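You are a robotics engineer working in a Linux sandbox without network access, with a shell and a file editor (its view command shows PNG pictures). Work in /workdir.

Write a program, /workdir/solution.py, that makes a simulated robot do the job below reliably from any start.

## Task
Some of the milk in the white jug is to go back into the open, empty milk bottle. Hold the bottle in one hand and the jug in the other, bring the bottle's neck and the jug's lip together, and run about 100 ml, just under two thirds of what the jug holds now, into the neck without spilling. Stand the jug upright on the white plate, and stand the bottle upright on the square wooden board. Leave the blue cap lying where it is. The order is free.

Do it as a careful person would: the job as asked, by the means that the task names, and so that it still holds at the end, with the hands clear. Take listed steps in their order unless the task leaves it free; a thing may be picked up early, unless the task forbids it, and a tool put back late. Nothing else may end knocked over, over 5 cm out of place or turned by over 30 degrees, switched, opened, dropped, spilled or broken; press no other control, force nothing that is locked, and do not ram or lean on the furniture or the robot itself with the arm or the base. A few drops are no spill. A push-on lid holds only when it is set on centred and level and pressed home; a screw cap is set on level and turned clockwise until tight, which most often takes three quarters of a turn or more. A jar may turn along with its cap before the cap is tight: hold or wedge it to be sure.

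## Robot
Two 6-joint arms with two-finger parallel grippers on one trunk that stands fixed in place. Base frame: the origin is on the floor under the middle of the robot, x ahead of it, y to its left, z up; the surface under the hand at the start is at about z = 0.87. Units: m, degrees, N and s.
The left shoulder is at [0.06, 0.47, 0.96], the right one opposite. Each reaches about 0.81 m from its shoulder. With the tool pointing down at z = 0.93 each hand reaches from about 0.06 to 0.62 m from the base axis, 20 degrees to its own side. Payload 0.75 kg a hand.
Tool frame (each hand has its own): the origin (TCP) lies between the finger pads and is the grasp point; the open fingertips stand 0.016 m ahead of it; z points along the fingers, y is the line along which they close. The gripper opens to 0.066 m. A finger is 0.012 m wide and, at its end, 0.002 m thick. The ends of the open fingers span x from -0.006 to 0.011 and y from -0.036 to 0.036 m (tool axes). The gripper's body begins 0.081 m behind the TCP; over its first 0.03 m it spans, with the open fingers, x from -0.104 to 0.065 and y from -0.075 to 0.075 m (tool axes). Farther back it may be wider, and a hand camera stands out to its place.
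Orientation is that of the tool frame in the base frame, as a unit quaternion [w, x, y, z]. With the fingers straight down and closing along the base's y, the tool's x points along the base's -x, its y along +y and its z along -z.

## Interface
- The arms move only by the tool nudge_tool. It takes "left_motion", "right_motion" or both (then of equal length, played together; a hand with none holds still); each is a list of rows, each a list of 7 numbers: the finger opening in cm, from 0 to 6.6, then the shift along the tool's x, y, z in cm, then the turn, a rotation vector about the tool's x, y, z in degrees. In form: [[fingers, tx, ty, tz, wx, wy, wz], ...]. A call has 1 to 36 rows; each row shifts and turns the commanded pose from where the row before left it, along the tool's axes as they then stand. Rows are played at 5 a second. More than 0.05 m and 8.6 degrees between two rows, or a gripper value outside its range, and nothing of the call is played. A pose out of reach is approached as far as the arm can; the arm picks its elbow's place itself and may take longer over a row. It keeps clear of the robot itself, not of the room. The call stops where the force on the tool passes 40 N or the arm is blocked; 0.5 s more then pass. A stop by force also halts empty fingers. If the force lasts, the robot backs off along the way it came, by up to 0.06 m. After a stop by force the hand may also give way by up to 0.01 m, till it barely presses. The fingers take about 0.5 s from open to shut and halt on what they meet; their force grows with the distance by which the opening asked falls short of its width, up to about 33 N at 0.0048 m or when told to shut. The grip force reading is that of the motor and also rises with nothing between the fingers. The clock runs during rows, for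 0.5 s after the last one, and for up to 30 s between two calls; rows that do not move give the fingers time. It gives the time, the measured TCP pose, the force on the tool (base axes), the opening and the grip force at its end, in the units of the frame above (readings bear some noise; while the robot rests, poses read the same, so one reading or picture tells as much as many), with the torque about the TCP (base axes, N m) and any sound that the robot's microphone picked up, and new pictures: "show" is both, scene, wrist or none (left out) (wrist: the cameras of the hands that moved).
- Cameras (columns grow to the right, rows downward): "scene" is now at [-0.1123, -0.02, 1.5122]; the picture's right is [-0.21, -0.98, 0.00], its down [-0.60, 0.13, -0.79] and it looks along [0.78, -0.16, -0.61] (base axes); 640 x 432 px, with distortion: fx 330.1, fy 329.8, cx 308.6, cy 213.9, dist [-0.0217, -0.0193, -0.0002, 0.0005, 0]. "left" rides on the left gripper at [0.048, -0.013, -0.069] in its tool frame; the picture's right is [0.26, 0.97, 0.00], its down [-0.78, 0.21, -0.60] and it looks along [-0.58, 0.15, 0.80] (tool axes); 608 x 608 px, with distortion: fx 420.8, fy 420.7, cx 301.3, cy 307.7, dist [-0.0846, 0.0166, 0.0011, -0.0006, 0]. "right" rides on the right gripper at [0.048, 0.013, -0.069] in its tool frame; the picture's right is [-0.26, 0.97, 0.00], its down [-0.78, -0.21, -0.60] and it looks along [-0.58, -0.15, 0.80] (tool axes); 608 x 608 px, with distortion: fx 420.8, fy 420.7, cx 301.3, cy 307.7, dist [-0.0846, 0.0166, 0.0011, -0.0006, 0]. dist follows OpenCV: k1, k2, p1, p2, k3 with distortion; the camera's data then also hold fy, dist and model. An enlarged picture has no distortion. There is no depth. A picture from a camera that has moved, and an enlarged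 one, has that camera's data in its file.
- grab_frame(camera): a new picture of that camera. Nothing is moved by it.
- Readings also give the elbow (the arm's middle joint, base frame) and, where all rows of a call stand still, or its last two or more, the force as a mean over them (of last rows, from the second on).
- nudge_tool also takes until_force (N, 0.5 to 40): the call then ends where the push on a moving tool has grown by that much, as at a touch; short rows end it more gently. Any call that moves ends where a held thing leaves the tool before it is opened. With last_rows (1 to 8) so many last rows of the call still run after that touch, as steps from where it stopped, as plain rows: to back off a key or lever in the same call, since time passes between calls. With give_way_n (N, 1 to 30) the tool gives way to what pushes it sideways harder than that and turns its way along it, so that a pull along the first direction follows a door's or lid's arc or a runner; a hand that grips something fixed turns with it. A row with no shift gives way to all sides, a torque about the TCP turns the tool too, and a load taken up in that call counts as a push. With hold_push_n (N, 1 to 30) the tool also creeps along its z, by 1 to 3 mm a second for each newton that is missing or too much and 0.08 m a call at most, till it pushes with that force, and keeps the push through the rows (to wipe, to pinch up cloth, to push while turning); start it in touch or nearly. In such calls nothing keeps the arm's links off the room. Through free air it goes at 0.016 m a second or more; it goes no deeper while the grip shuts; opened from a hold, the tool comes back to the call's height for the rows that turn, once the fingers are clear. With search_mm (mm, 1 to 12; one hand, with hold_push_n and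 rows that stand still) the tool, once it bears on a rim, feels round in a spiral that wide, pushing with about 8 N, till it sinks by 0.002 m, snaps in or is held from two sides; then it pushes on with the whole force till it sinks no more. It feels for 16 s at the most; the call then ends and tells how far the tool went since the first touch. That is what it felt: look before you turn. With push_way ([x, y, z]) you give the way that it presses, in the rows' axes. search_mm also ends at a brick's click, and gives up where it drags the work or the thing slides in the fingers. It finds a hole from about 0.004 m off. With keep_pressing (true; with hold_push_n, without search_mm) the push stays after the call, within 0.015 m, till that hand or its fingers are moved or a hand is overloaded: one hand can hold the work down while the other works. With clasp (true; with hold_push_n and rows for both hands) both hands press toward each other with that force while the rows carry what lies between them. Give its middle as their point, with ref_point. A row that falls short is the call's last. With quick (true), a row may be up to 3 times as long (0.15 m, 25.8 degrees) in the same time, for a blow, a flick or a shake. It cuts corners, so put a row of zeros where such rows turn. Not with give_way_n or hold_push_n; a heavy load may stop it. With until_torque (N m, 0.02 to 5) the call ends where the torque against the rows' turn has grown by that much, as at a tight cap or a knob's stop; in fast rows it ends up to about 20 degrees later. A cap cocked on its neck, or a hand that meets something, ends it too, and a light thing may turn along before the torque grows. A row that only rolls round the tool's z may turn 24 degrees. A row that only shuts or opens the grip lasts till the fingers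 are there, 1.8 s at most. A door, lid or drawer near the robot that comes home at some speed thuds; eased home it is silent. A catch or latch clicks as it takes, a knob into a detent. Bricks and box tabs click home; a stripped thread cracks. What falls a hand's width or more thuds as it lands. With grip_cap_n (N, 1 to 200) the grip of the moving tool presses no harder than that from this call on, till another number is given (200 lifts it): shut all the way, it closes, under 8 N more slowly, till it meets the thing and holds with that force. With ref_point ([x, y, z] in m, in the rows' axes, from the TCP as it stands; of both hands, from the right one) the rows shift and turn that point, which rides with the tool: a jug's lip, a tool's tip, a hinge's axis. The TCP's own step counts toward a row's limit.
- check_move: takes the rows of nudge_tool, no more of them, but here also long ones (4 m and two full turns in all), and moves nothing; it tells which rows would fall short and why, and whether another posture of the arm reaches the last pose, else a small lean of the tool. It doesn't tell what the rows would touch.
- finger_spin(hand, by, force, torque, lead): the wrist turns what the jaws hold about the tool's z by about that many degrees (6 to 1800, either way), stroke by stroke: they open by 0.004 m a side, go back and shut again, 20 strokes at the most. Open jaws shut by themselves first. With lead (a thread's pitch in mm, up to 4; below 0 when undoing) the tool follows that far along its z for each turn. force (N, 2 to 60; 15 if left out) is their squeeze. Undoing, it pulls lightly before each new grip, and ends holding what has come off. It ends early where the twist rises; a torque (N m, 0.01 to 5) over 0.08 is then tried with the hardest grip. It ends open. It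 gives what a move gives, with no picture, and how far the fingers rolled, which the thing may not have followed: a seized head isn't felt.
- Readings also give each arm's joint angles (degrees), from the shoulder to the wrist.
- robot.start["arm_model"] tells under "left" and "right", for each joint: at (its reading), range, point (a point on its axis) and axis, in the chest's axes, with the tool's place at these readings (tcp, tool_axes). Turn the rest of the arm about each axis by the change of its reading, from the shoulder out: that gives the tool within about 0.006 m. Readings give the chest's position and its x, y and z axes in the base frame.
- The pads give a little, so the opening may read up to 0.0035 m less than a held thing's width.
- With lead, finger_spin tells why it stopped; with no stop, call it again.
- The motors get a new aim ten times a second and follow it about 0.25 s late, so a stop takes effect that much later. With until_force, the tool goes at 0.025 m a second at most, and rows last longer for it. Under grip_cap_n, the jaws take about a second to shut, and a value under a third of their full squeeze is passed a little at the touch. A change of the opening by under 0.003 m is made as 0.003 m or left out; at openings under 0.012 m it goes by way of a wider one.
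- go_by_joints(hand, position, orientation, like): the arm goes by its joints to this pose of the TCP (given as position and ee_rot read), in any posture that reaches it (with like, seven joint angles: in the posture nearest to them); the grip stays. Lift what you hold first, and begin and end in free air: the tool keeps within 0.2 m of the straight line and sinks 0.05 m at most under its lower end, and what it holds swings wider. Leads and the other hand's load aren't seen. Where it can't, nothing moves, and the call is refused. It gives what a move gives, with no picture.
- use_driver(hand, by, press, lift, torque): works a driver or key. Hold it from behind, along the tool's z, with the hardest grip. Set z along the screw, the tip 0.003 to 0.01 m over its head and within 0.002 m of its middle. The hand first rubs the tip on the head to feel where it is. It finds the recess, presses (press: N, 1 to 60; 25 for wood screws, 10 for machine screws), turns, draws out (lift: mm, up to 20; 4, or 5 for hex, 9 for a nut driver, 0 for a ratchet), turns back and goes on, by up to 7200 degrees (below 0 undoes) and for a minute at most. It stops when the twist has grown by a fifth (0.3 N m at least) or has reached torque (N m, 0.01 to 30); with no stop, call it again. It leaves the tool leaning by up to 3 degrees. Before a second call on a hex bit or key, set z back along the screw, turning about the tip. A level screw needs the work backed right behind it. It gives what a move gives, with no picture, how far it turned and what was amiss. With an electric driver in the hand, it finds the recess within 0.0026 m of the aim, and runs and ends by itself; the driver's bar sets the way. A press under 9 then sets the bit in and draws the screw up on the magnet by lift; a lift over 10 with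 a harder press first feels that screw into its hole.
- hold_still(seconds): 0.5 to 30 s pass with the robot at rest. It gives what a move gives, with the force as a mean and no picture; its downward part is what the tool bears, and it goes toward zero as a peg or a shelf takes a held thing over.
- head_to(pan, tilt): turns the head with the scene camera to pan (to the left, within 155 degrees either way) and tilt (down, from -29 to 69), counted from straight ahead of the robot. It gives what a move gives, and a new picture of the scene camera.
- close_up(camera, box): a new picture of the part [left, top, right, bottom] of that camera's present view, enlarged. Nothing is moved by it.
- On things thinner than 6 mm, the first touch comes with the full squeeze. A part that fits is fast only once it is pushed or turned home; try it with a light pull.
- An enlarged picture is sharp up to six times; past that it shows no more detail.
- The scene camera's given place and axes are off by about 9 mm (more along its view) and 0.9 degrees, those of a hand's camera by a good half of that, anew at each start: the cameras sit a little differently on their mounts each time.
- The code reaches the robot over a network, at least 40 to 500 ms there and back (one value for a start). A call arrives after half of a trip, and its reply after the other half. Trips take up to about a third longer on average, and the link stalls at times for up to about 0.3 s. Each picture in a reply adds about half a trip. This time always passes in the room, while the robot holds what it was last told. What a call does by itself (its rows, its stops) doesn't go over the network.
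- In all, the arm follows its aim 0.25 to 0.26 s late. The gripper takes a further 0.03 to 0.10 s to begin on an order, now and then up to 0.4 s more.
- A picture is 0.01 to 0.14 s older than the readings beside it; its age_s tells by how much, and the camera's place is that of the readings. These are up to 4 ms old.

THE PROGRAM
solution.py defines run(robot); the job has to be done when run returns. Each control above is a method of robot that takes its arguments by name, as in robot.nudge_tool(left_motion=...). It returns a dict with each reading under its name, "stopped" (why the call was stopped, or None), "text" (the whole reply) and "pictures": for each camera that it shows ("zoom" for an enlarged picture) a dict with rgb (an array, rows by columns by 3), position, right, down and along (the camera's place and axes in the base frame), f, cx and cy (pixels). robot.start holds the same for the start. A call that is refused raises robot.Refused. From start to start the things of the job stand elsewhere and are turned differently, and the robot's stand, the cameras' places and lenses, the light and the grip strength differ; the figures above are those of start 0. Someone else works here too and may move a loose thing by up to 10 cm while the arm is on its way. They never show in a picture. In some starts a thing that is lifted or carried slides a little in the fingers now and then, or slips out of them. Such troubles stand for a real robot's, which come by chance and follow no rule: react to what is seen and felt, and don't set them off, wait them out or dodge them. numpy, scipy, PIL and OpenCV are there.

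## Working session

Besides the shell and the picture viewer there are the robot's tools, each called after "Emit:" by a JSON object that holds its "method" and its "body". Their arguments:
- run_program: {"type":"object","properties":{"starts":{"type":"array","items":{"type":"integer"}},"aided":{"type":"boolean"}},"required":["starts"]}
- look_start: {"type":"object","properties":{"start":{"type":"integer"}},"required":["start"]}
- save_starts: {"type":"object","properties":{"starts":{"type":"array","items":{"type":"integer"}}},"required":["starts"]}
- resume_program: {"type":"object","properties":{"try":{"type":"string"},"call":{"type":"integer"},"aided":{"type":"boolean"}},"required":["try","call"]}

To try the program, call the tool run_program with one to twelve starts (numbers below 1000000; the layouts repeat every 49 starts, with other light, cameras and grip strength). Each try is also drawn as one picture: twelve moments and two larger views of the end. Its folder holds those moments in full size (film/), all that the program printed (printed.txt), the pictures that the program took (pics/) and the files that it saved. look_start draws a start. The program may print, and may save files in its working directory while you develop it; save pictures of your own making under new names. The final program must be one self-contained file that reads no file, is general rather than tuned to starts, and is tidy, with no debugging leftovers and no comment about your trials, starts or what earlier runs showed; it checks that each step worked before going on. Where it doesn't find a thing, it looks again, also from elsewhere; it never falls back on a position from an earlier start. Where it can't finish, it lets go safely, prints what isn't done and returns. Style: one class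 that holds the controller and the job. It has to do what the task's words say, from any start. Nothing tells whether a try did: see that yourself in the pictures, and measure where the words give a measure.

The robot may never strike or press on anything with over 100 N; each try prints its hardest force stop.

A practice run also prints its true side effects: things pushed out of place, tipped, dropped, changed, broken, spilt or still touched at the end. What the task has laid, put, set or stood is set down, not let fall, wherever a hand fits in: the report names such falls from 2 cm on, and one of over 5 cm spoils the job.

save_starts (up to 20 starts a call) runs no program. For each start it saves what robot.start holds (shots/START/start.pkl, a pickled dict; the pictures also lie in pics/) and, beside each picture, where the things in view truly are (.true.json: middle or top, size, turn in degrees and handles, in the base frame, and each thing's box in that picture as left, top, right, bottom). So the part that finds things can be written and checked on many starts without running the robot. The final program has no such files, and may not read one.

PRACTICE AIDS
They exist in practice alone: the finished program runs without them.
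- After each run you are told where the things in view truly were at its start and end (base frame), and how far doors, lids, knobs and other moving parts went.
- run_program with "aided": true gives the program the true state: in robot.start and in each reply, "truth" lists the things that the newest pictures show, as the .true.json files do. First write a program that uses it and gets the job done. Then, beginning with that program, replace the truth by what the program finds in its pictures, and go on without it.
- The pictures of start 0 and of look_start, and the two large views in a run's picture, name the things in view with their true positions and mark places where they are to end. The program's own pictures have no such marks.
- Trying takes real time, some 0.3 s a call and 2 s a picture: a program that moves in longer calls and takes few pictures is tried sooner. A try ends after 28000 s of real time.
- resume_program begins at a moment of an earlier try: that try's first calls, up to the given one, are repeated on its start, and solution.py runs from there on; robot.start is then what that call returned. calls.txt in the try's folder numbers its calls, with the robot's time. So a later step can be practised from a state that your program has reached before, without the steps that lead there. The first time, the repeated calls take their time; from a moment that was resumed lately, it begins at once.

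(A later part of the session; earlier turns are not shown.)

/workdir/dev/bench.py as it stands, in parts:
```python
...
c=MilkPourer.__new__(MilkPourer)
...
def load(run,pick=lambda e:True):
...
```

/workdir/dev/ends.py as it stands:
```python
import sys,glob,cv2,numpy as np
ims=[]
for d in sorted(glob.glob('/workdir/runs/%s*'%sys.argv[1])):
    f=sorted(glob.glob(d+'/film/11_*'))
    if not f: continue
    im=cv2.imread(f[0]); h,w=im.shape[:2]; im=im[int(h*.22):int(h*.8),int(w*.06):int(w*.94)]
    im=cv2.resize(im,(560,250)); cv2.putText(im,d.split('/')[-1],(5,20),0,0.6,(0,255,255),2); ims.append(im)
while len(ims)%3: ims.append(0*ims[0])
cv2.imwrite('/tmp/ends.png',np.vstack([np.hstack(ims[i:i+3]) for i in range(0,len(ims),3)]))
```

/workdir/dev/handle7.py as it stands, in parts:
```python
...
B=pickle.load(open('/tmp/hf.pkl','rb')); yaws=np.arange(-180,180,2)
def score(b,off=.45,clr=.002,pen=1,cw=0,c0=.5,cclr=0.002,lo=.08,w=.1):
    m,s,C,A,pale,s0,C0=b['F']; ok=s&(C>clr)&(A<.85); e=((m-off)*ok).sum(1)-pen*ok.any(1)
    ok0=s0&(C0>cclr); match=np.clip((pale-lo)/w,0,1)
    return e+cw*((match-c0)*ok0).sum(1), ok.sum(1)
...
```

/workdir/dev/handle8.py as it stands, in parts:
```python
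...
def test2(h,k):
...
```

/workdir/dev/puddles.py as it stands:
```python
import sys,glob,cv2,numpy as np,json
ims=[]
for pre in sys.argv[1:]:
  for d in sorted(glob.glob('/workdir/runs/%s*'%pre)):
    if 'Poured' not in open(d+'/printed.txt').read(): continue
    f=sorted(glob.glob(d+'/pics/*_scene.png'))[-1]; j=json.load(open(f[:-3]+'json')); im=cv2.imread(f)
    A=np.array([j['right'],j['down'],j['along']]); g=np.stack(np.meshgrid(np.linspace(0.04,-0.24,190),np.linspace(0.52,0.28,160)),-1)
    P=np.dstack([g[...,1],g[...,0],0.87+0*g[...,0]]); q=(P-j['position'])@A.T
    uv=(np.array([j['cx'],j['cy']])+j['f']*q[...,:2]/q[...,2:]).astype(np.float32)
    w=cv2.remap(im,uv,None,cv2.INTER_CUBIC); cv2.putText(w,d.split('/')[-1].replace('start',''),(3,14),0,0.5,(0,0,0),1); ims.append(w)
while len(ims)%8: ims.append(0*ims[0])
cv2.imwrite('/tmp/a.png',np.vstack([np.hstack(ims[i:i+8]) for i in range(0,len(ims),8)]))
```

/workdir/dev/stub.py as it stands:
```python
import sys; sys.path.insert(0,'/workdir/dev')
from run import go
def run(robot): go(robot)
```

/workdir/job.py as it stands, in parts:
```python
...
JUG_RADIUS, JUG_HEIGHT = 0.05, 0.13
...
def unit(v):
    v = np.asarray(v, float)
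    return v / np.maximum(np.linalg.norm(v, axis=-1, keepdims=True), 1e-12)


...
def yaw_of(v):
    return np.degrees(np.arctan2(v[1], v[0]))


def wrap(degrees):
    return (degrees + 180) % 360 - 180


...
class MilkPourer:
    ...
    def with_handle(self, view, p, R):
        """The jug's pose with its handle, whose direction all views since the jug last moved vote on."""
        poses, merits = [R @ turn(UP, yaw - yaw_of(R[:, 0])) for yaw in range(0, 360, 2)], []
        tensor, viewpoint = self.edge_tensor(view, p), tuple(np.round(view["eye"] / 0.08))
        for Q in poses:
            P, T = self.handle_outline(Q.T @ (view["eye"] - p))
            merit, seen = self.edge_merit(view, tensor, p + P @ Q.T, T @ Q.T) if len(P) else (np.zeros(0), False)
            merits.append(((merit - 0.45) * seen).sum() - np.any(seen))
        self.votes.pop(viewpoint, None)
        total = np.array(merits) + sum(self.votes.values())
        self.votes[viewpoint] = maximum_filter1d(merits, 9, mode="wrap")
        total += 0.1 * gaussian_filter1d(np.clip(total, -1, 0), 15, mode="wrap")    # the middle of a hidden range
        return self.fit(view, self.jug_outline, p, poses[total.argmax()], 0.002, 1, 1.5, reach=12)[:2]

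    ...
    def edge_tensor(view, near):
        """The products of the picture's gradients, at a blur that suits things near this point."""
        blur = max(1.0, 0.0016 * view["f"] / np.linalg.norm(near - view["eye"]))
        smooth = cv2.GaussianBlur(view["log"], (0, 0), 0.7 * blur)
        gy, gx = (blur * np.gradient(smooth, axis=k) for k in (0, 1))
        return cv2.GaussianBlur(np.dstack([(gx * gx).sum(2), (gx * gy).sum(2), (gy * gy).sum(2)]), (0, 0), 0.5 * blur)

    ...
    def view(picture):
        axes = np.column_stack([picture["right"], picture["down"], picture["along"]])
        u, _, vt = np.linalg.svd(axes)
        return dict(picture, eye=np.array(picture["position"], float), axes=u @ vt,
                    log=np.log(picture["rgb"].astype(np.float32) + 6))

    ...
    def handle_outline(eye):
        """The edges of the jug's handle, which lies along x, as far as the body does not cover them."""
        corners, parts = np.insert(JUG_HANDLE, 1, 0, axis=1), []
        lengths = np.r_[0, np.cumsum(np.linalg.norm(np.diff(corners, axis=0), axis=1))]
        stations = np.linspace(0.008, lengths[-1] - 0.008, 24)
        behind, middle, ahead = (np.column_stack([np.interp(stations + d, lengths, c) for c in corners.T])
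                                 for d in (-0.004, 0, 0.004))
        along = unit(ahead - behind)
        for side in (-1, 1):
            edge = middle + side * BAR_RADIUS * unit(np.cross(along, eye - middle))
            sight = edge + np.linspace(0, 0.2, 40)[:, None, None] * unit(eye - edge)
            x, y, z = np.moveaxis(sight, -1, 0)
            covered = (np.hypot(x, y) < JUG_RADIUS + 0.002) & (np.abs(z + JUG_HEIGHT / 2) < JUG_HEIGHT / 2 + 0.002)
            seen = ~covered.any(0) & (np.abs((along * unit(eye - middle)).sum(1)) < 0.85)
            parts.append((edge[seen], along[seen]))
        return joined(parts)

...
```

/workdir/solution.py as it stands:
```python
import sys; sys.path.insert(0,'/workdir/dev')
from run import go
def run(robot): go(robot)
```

```bash
cd /workdir && sed -i 's/def score(b,off=.45,clr=.002,pen=1,/def score(b,off=.45,clr=.002,pen=1,am=.85,/; s/(A<.85)/(A<am)/' dev/handle7.py && cat > dev/handle9.py <<'E'
import sys; sys.path.insert(0,'/workdir/dev')
src=open('/workdir/dev/handle8.py').read().split('for clr in')[0]; exec(src)
for am in(.9,.97,1.1):
 for clr in(.002,.003):
  for ho,off,pen in((.45,.45,1),(.4,.4,1),(.35,.35,1),(.45,.35,1),(.4,.4,1.5)):
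    test2(dict(clr=clr,off=ho,pen=pen,am=am),dict(off=off,clr=clr,pen=pen,am=am))
E
python3 dev/handle9.py | sed "s/'clr': //g; s/'off': //g; s/'pen': //g; s/'am': //g"
```

```text
{0.002, 0.45, 1, 0.9} {0.45, 0.002, 1, 0.9} | head 5 ['026_9/55:76(2.6)', '031_11/166:56(0.1)', '035_136/126:77(1.9)'] hid 89 [38, 38] | hand 3 ['027_12/30:42(-1.6,1)', '030_12/30:60(-0.1,0)', '041_146/31:43(0.3,0)'] [-3.2 -1.6 -0.2  0.2  0.3  0.9  1.8]
{0.002, 0.4, 1, 0.9} {0.4, 0.002, 1, 0.9} | head 8 ['026_5/53:58(0.6)', '026_9/55:76(3.2)', '031_11/166:56(0.8)'] hid 85 [38, 38] | hand 3 ['027_12/30:42(-1.5,1)', '030_12/30:60(-0.1,0)', '041_146/31:41(1.0,0)'] [-2.4 -1.1 -0.1  0.4  0.8  1.5  2.1]
{0.002, 0.35, 1, 0.9} {0.35, 0.002, 1, 0.9} | head 20 ['026_5/53:58(1.3)', '026_9/55:76(3.8)', '031_11/13:34(0.5)'] hid 75 [38, 38] | hand 2 ['027_12/30:42(-1.5,1)', '030_12/30:60(-0.1,0)'] [-1.3 -0.4  0.1  0.4  0.5  1.9  2.8]
{0.002, 0.45, 1, 0.9} {0.35, 0.002, 1, 0.9} | head 5 ['026_9/55:76(2.6)', '031_11/166:56(0.1)', '035_136/126:77(1.9)'] hid 89 [38, 38] | hand 2 ['027_12/30:42(-1.5,1)', '030_12/30:60(-0.1,0)'] [-1.9 -0.4  1.   1.5  1.9  2.4  2.4]
{0.002, 0.4, 1.5, 0.9} {0.4, 0.002, 1.5, 0.9} | head 7 ['026_5/53:58(0.1)', '026_9/55:76(2.7)', '031_11/166:56(0.3)'] hid 89 [38, 38] | hand 3 ['027_12/30:42(-2.0,1)', '030_12/30:60(-0.1,0)', '041_146/31:41(0.5,0)'] [-3.3 -1.1 -0.1  0.4  0.8  1.5  2.1]
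{0.003, 0.45, 1, 0.9} {0.45, 0.003, 1, 0.9} | head 0 [] hid 99 [38, 38] | hand 3 ['027_12/30:54(-0.0,0)', '030_12/30:54(-0.0,0)', '040_143/50:23(-0.1,0)'] [-2.  -1.9 -0.5  0.2  0.2  0.2  0.4]
{0.003, 0.4, 1, 0.9} {0.4, 0.003, 1, 0.9} | head 4 ['031_11/166:56(0.1)', '032_81/1:35(0.0)', '032_81/6:35(0.0)'] hid 93 [38, 38] | hand 3 ['027_12/30:54(-0.0,0)', '030_12/30:54(-0.0,0)', '040_143/50:23(-0.1,0)'] [-1.3 -1.3 -0.2  0.6  0.6  0.9  1. ]
{0.003, 0.35, 1, 0.9} {0.35, 0.003, 1, 0.9} | head 17 ['031_11/166:156(1.0)', '031_4/130:154(0.3)', '031_6/171:159(1.4)'] hid 82 [38, 38] | hand 2 ['027_12/30:54(-0.0,0)', '030_12/30:54(-0.0,0)'] [-0.7 -0.6  0.2  0.9  0.9  1.4  1.8]
{0.003, 0.45, 1, 0.9} {0.35, 0.003, 1, 0.9} | head 0 [] hid 99 [38, 38] | hand 2 ['027_12/30:54(-0.0,0)', '030_12/30:54(-0.0,0)'] [-0.7 -0.6  0.2  0.9  0.9  1.4  1.8]
{0.003, 0.4, 1.5, 0.9} {0.4, 0.003, 1.5, 0.9} | head 1 ['040_143/18:-150(1.0)'] hid 98 [38, 38] | hand 4 ['027_12/30:54(-0.0,0)', '030_12/30:54(-0.0,0)', '032_76/15:9(1.0,0)'] [-1.8 -1.8 -0.7  0.1  0.1  0.4  0.5]
{0.002, 0.45, 1, 0.97} {0.45, 0.002, 1, 0.97} | head 5 ['026_9/55:76(2.6)', '031_11/166:56(0.1)', '035_136/126:77(1.9)'] hid 87 [38, 38] | hand 3 ['027_12/30:48(-2.9,4)', '030_12/30:50(-2.5,3)', '040_142/20:-9(16.3,0)'] [-1.4 -1.   1.5  1.9  2.   2.3  5.1]
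{0.002, 0.4, 1, 0.97} {0.4, 0.002, 1, 0.97} | head 8 ['026_5/53:58(0.6)', '026_9/55:76(3.2)', '031_11/166:56(0.8)'] hid 82 [38, 38] | hand 2 ['027_12/30:48(-2.7,4)', '030_12/30:50(-2.3,3)'] [-0.2 -0.1  1.7  2.1  2.2  3.9  4.4]
{0.002, 0.35, 1, 0.97} {0.35, 0.002, 1, 0.97} | head 15 ['026_5/53:58(1.3)', '026_9/55:76(3.8)', '031_11/13:34(0.5)'] hid 73 [38, 38] | hand 0 [] [0.8 0.9 2.  2.1 2.3 3.1 3.9]
{0.002, 0.45, 1, 0.97} {0.35, 0.002, 1, 0.97} | head 5 ['026_9/55:76(2.6)', '031_11/166:56(0.1)', '035_136/126:77(1.9)'] hid 87 [38, 38] | hand 0 [] [0.3 0.6 2.7 3.1 3.4 3.7 4.2]
{0.002, 0.4, 1.5, 0.97} {0.4, 0.002, 1.5, 0.97} | head 6 ['026_5/53:58(0.1)', '026_9/55:76(2.7)', '031_11/166:56(0.3)'] hid 89 [38, 38] | hand 3 ['027_12/30:48(-3.2,4)', '030_12/30:50(-2.8,3)', '040_142/20:-9(18.1,0)'] [-0.7 -0.6  2.2  2.6  2.7  3.6  3.9]
{0.003, 0.45, 1, 0.97} {0.45, 0.003, 1, 0.97} | head 0 [] hid 99 [38, 38] | hand 4 ['027_12/30:60(-0.1,0)', '030_12/30:60(-0.1,0)', '041_146/19:9(-0.1,0)'] [-2.3 -2.   1.9  2.   2.3  2.5  3. ]
{0.003, 0.4, 1, 0.97} {0.4, 0.003, 1, 0.97} | head 1 ['031_11/166:56(0.1)'] hid 95 [38, 38] | hand 4 ['027_12/30:60(-0.1,0)', '030_12/30:60(-0.1,0)', '041_146/19:9(0.0,0)'] [-1.4 -1.1  2.2  2.7  3.2  3.5  3.5]
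{0.003, 0.35, 1, 0.97} {0.35, 0.003, 1, 0.97} | head 8 ['031_11/166:156(1.0)', '031_4/130:154(0.3)', '031_6/171:159(1.4)'] hid 88 [38, 38] | hand 3 ['027_12/30:60(-0.1,0)', '030_12/30:60(-0.1,0)', '041_61/15:9(1.3,0)'] [-0.6 -0.3  2.1  3.2  3.3  3.3  3.5]
{0.003, 0.45, 1, 0.97} {0.35, 0.003, 1, 0.97} | head 0 [] hid 99 [38, 38] | hand 3 ['027_12/30:60(-0.1,0)', '030_12/30:60(-0.1,0)', '041_61/15:9(0.9,0)'] [-0.6 -0.3  2.5  2.9  3.1  3.1  3.1]
{0.003, 0.4, 1.5, 0.97} {0.4, 0.003, 1.5, 0.97} | head 0 [] hid 99 [38, 38] | hand 4 ['027_12/30:60(-0.1,0)', '030_12/30:60(-0.1,0)', '041_146/19:9(-0.5,0)'] [-1.9 -1.6  2.2  2.7  3.2  3.5  3.5]
{0.002, 0.45, 1, 1.1} {0.45, 0.002, 1, 1.1} | head 5 ['026_9/55:76(2.6)', '031_11/166:56(0.1)', '035_136/126:77(1.9)'] hid 87 [38, 38] | hand 2 ['027_12/30:70(-3.0,5)', '030_12/30:50(-2.9,4)'] [-0.9 -0.9  1.6  2.4  2.7  2.9  4.8]
{0.002, 0.4, 1, 1.1} {0.4, 0.002, 1, 1.1} | head 8 ['026_5/53:58(0.6)', '026_9/55:76(3.2)', '031_11/166:56(0.8)'] hid 82 [38, 38] | hand 1 ['027_12/30:70(-2.7,5)'] [-0.   0.2  1.8  2.5  3.1  4.   4.3]
{0.002, 0.35, 1, 1.1} {0.35, 0.002, 1, 1.1} | head 14 ['026_5/53:58(1.3)', '026_9/55:76(3.8)', '031_11/13:34(0.5)'] hid 74 [38, 38] | hand 0 [] [0.8 1.2 2.  2.7 3.  3.1 3.5]
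{0.002, 0.45, 1, 1.1} {0.35, 0.002, 1, 1.1} | head 5 ['026_9/55:76(2.6)', '031_11/166:56(0.1)', '035_136/126:77(1.9)'] hid 87 [38, 38] | hand 0 [] [0.6 0.7 2.8 3.4 3.6 3.9 4.1]
{0.002, 0.4, 1.5, 1.1} {0.4, 0.002, 1.5, 1.1} | head 6 ['026_5/53:58(0.1)', '026_9/55:76(2.7)', '031_11/166:56(0.3)'] hid 89 [38, 38] | hand 2 ['027_12/30:70(-3.2,5)', '030_12/30:50(-3.2,4)'] [-0.5 -0.3  2.3  3.   3.5  3.6  4. ]
{0.003, 0.45, 1, 1.1} {0.45, 0.003, 1, 1.1} | head 0 [] hid 99 [38, 38] | hand 3 ['027_12/30:60(-0.1,0)', '030_12/30:62(-0.1,0)', '041_61/15:9(-0.5,1)'] [-2.2 -2.   2.4  2.5  2.7  2.8  3.2]
{0.003, 0.4, 1, 1.1} {0.4, 0.003, 1, 1.1} | head 1 ['031_11/166:56(0.1)'] hid 95 [38, 38] | hand 2 ['027_12/30:60(-0.1,0)', '030_12/30:62(-0.1,0)'] [-1.4 -1.1  3.2  3.2  3.2  3.4  3.5]
{0.003, 0.35, 1, 1.1} {0.35, 0.003, 1, 1.1} | head 7 ['031_11/166:156(1.0)', '031_4/130:154(0.3)', '031_6/171:159(1.4)'] hid 89 [38, 38] | hand 2 ['027_12/30:60(-0.1,0)', '030_12/30:62(-0.1,0)'] [-0.5 -0.3  2.3  2.8  3.1  3.3  3.6]
{0.003, 0.45, 1, 1.1} {0.35, 0.003, 1, 1.1} | head 0 [] hid 99 [38, 38] | hand 2 ['027_12/30:60(-0.1,0)', '030_12/30:62(-0.1,0)'] [-0.5 -0.3  1.9  2.5  2.8  3.6  3.8]
{0.003, 0.4, 1.5, 1.1} {0.4, 0.003, 1.5, 1.1} | head 0 [] hid 99 [38, 38] | hand 2 ['027_12/30:60(-0.1,0)', '030_12/30:60(-0.1,0)'] [-1.9 -1.6  2.7  3.2  3.2  3.4  3.4]
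```

```bash
cd /workdir && cat > dev/handle9.py <<'E'
import sys; sys.path.insert(0,'/workdir/dev')
src=open('/workdir/dev/handle8.py').read().split('for clr in')[0]; exec(src)
for am in(.97,1.1):
  for ho,off,pen in((.45,.35,1),(.45,.3,1),(.45,.33,1),(.42,.33,1),(.45,.25,1)):
    test2(dict(clr=.003,off=ho,pen=pen,am=am),dict(off=off,clr=.002,pen=pen,am=am))
E
python3 dev/handle9.py | sed "s/'clr': //g; s/'off': //g; s/'pen': //g; s/'am': //g"
```

```text
{0.003, 0.45, 1, 0.97} {0.35, 0.002, 1, 0.97} | head 0 [] hid 99 [38, 38] | hand 0 [] [0.9 1.2 2.6 2.7 3.7 3.9 4.1]
{0.003, 0.45, 1, 0.97} {0.3, 0.002, 1, 0.97} | head 0 [] hid 99 [38, 38] | hand 0 [] [1.5 1.8 2.1 2.7 3.  3.  4.4]
{0.003, 0.45, 1, 0.97} {0.33, 0.002, 1, 0.97} | head 0 [] hid 99 [38, 38] | hand 0 [] [1.3 1.6 2.2 2.8 3.3 3.6 4.5]
{0.003, 0.42, 1, 0.97} {0.33, 0.002, 1, 0.97} | head 0 [] hid 97 [38, 38] | hand 0 [] [1.3 1.6 2.3 2.7 3.4 3.7 4.5]
{0.003, 0.45, 1, 0.97} {0.25, 0.002, 1, 0.97} | head 0 [] hid 99 [38, 38] | hand 0 [] [0.5 1.7 2.  2.7 3.  3.4 4.1]
{0.003, 0.45, 1, 1.1} {0.35, 0.002, 1, 1.1} | head 0 [] hid 99 [38, 38] | hand 0 [] [0.5 1.2 2.2 3.4 3.6 3.6 4.5]
{0.003, 0.45, 1, 1.1} {0.3, 0.002, 1, 1.1} | head 0 [] hid 99 [38, 38] | hand 0 [] [1.2 1.3 2.1 2.4 2.7 3.8 5. ]
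{0.003, 0.45, 1, 1.1} {0.33, 0.002, 1, 1.1} | head 0 [] hid 99 [38, 38] | hand 0 [] [0.8 1.6 1.8 3.  3.3 3.7 4.8]
{0.003, 0.42, 1, 1.1} {0.33, 0.002, 1, 1.1} | head 0 [] hid 97 [38, 38] | hand 0 [] [0.8 1.6 2.  3.1 3.3 3.6 4.8]
{0.003, 0.45, 1, 1.1} {0.25, 0.002, 1, 1.1} | head 0 [] hid 99 [38, 38] | hand 0 [] [0.2 1.5 1.8 2.2 3.  3.7 5. ]
```

```bash
cd /workdir && cp job.py dev/job_v6.py && python3 - <<'E'
s=open('job.py').read()
s=s.replace('''        tensor, viewpoint = self.edge_tensor(view, p), tuple(np.round(view["eye"] / 0.08))
''','''        tensor, viewpoint = self.edge_tensor(view, p), tuple(np.round(view["eye"] / 0.08))
        by_chance = 0.45 if np.linalg.norm(view["eye"] - p) > 0.45 else 0.32
''')
s=s.replace("merits.append(((merit - 0.45) * seen)","merits.append(((merit - by_chance) * seen)")
s=s.replace('''        along = unit(ahead - behind)
''','''        along, blur = unit(ahead - behind), 0.003 if np.linalg.norm(eye) > 0.45 else 0.002
''')
s=s.replace('''(np.hypot(x, y) < JUG_RADIUS + 0.002) & (np.abs(z + JUG_HEIGHT / 2) < JUG_HEIGHT / 2 + 0.002)''','''(np.hypot(x, y) < JUG_RADIUS + blur) & (np.abs(z + JUG_HEIGHT / 2) < JUG_HEIGHT / 2 + blur)''')
s=s.replace("unit(eye - middle)).sum(1)) < 0.85)","unit(eye - middle)).sum(1)) < 0.97)")
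open('job.py','w').write(s)
E
diff dev/job_v6.py job.py
cat > dev/handle10.py <<'E'
import sys; sys.path.insert(0,'/workdir/dev')
from bench import *
from multiprocessing import Pool
B=pickle.load(open('/tmp/hv.pkl','rb'))
def one(run):
    out=[]; c.votes={}
    for b in B:
        if b['run']!=run: continue
        v=dict(b['v']); v['log']=np.log(v['rgb'].astype(np.float32)+6)
        if b['cam']=='zoom': c.votes={}
        p,R=c.with_handle(v,b['p'],b['R']); n=len(c.handle_outline(R.T@(v['eye']-p))[0])
        out.append((run,b['k'],b['cam'],round(wrap(yaw_of(R[:,0])-b['true'])),n,round(1000*np.linalg.norm(p-b['p']),1)))
    return out
with Pool(2) as P: O=sum(P.map(one,sorted({b['run'] for b in B})),[])
print([o for o in O if abs(o[3])>6 and (o[4] or o[2]!='zoom')]); print(max(o[5] for o in O), np.std([o[3] for o in O if o[2]!='zoom']))
E
time python3 dev/handle10.py; python3 dev/ends.py 041; python3 dev/puddles.py 041
```

```text
752a753
>         by_chance = 0.45 if np.linalg.norm(view["eye"] - p) > 0.45 else 0.32
756c757
<             merits.append(((merit - 0.45) * seen).sum() - np.any(seen))
---
>             merits.append(((merit - by_chance) * seen).sum() - np.any(seen))
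1215c1216
<         along = unit(ahead - behind)
---
>         along, blur = unit(ahead - behind), 0.003 if np.linalg.norm(eye) > 0.45 else 0.002
1220,1221c1221,1222
<             covered = (np.hypot(x, y) < JUG_RADIUS + 0.002) & (np.abs(z + JUG_HEIGHT / 2) < JUG_HEIGHT / 2 + 0.002)
<             seen = ~covered.any(0) & (np.abs((along * unit(eye - middle)).sum(1)) < 0.85)
---
>             covered = (np.hypot(x, y) < JUG_RADIUS + blur) & (np.abs(z + JUG_HEIGHT / 2) < JUG_HEIGHT / 2 + blur)
>             seen = ~covered.any(0) & (np.abs((along * unit(eye - middle)).sum(1)) < 0.97)
[]
0.4 1.9622085399210072
real	0m40.492s
user	1m18.101s
sys	0m2.036s
```

View /tmp/ends.png

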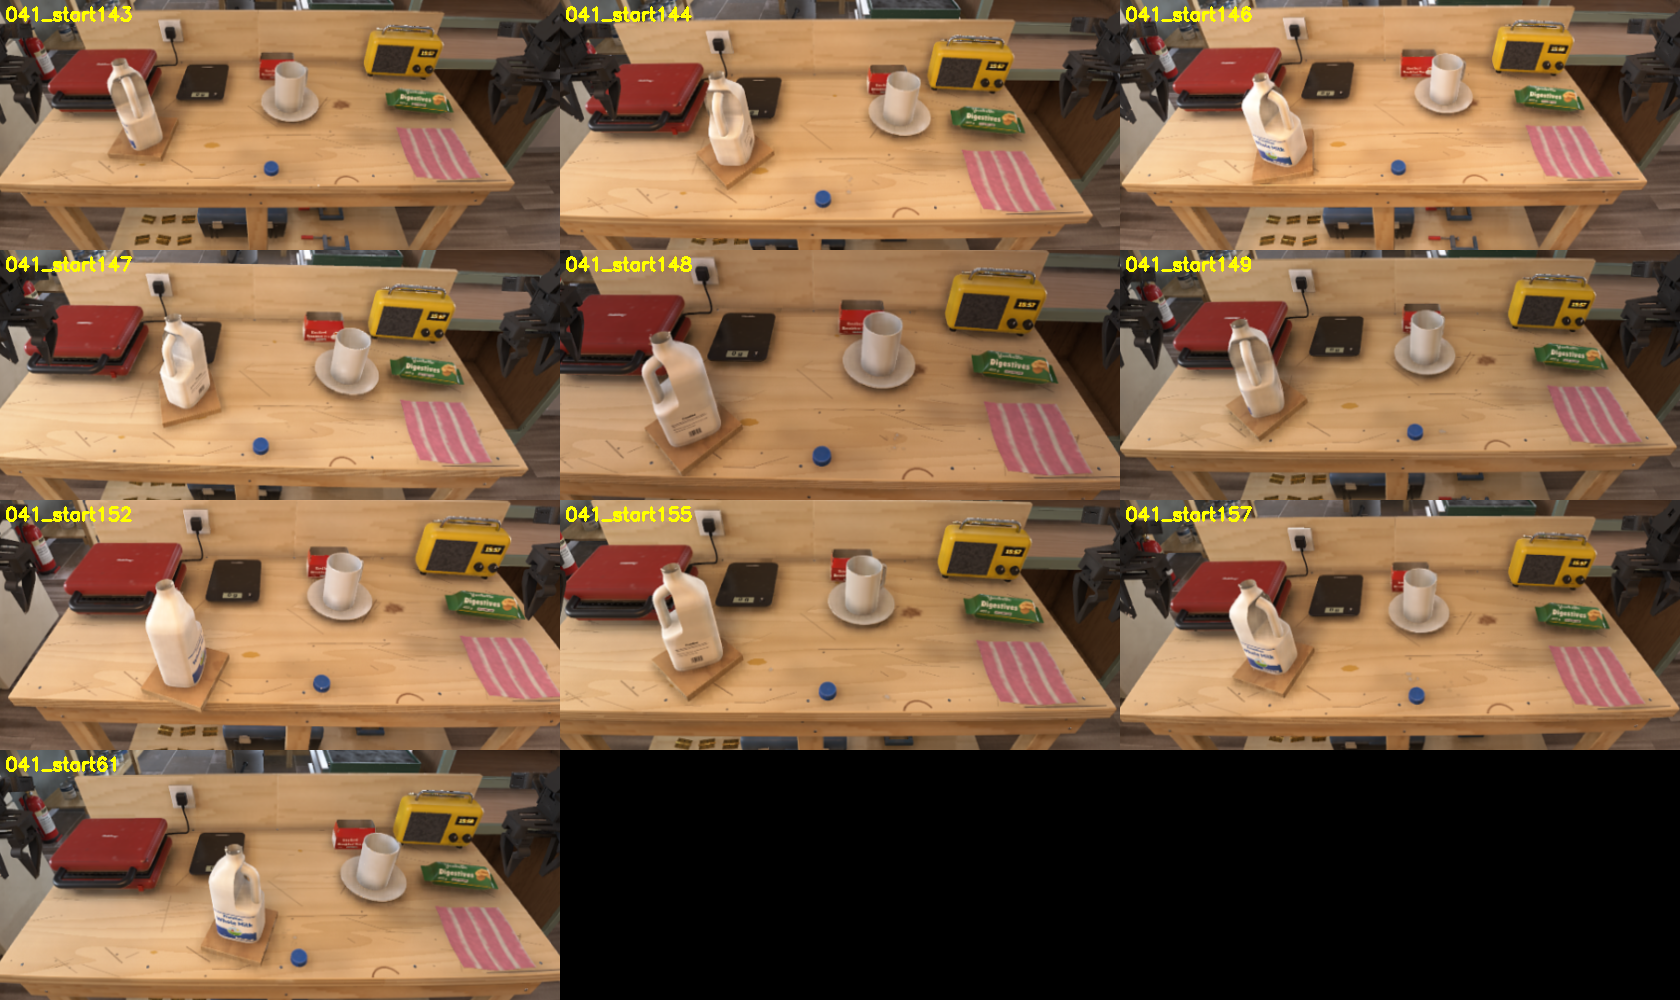

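View /tmp/a.png

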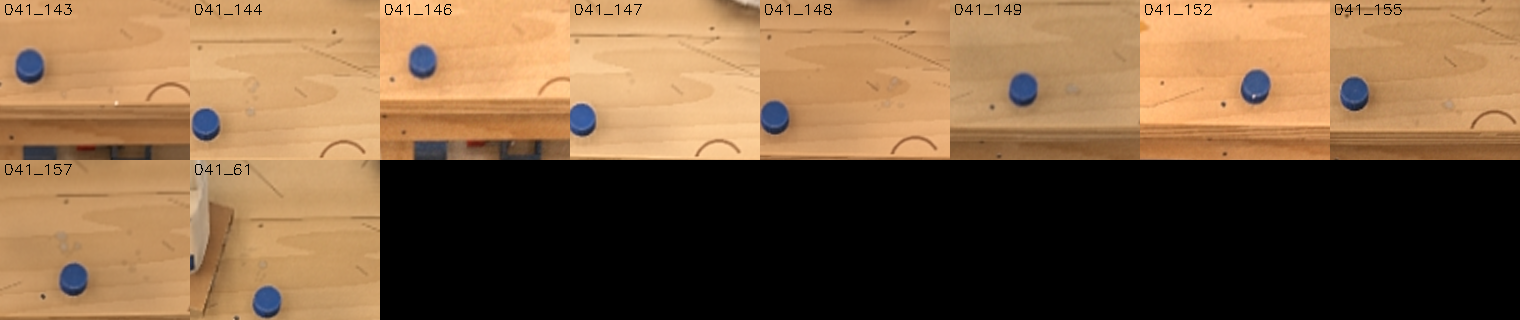

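```bash
cd /workdir && cp dev/stub.py solution.py
```

```text
(no output)
```

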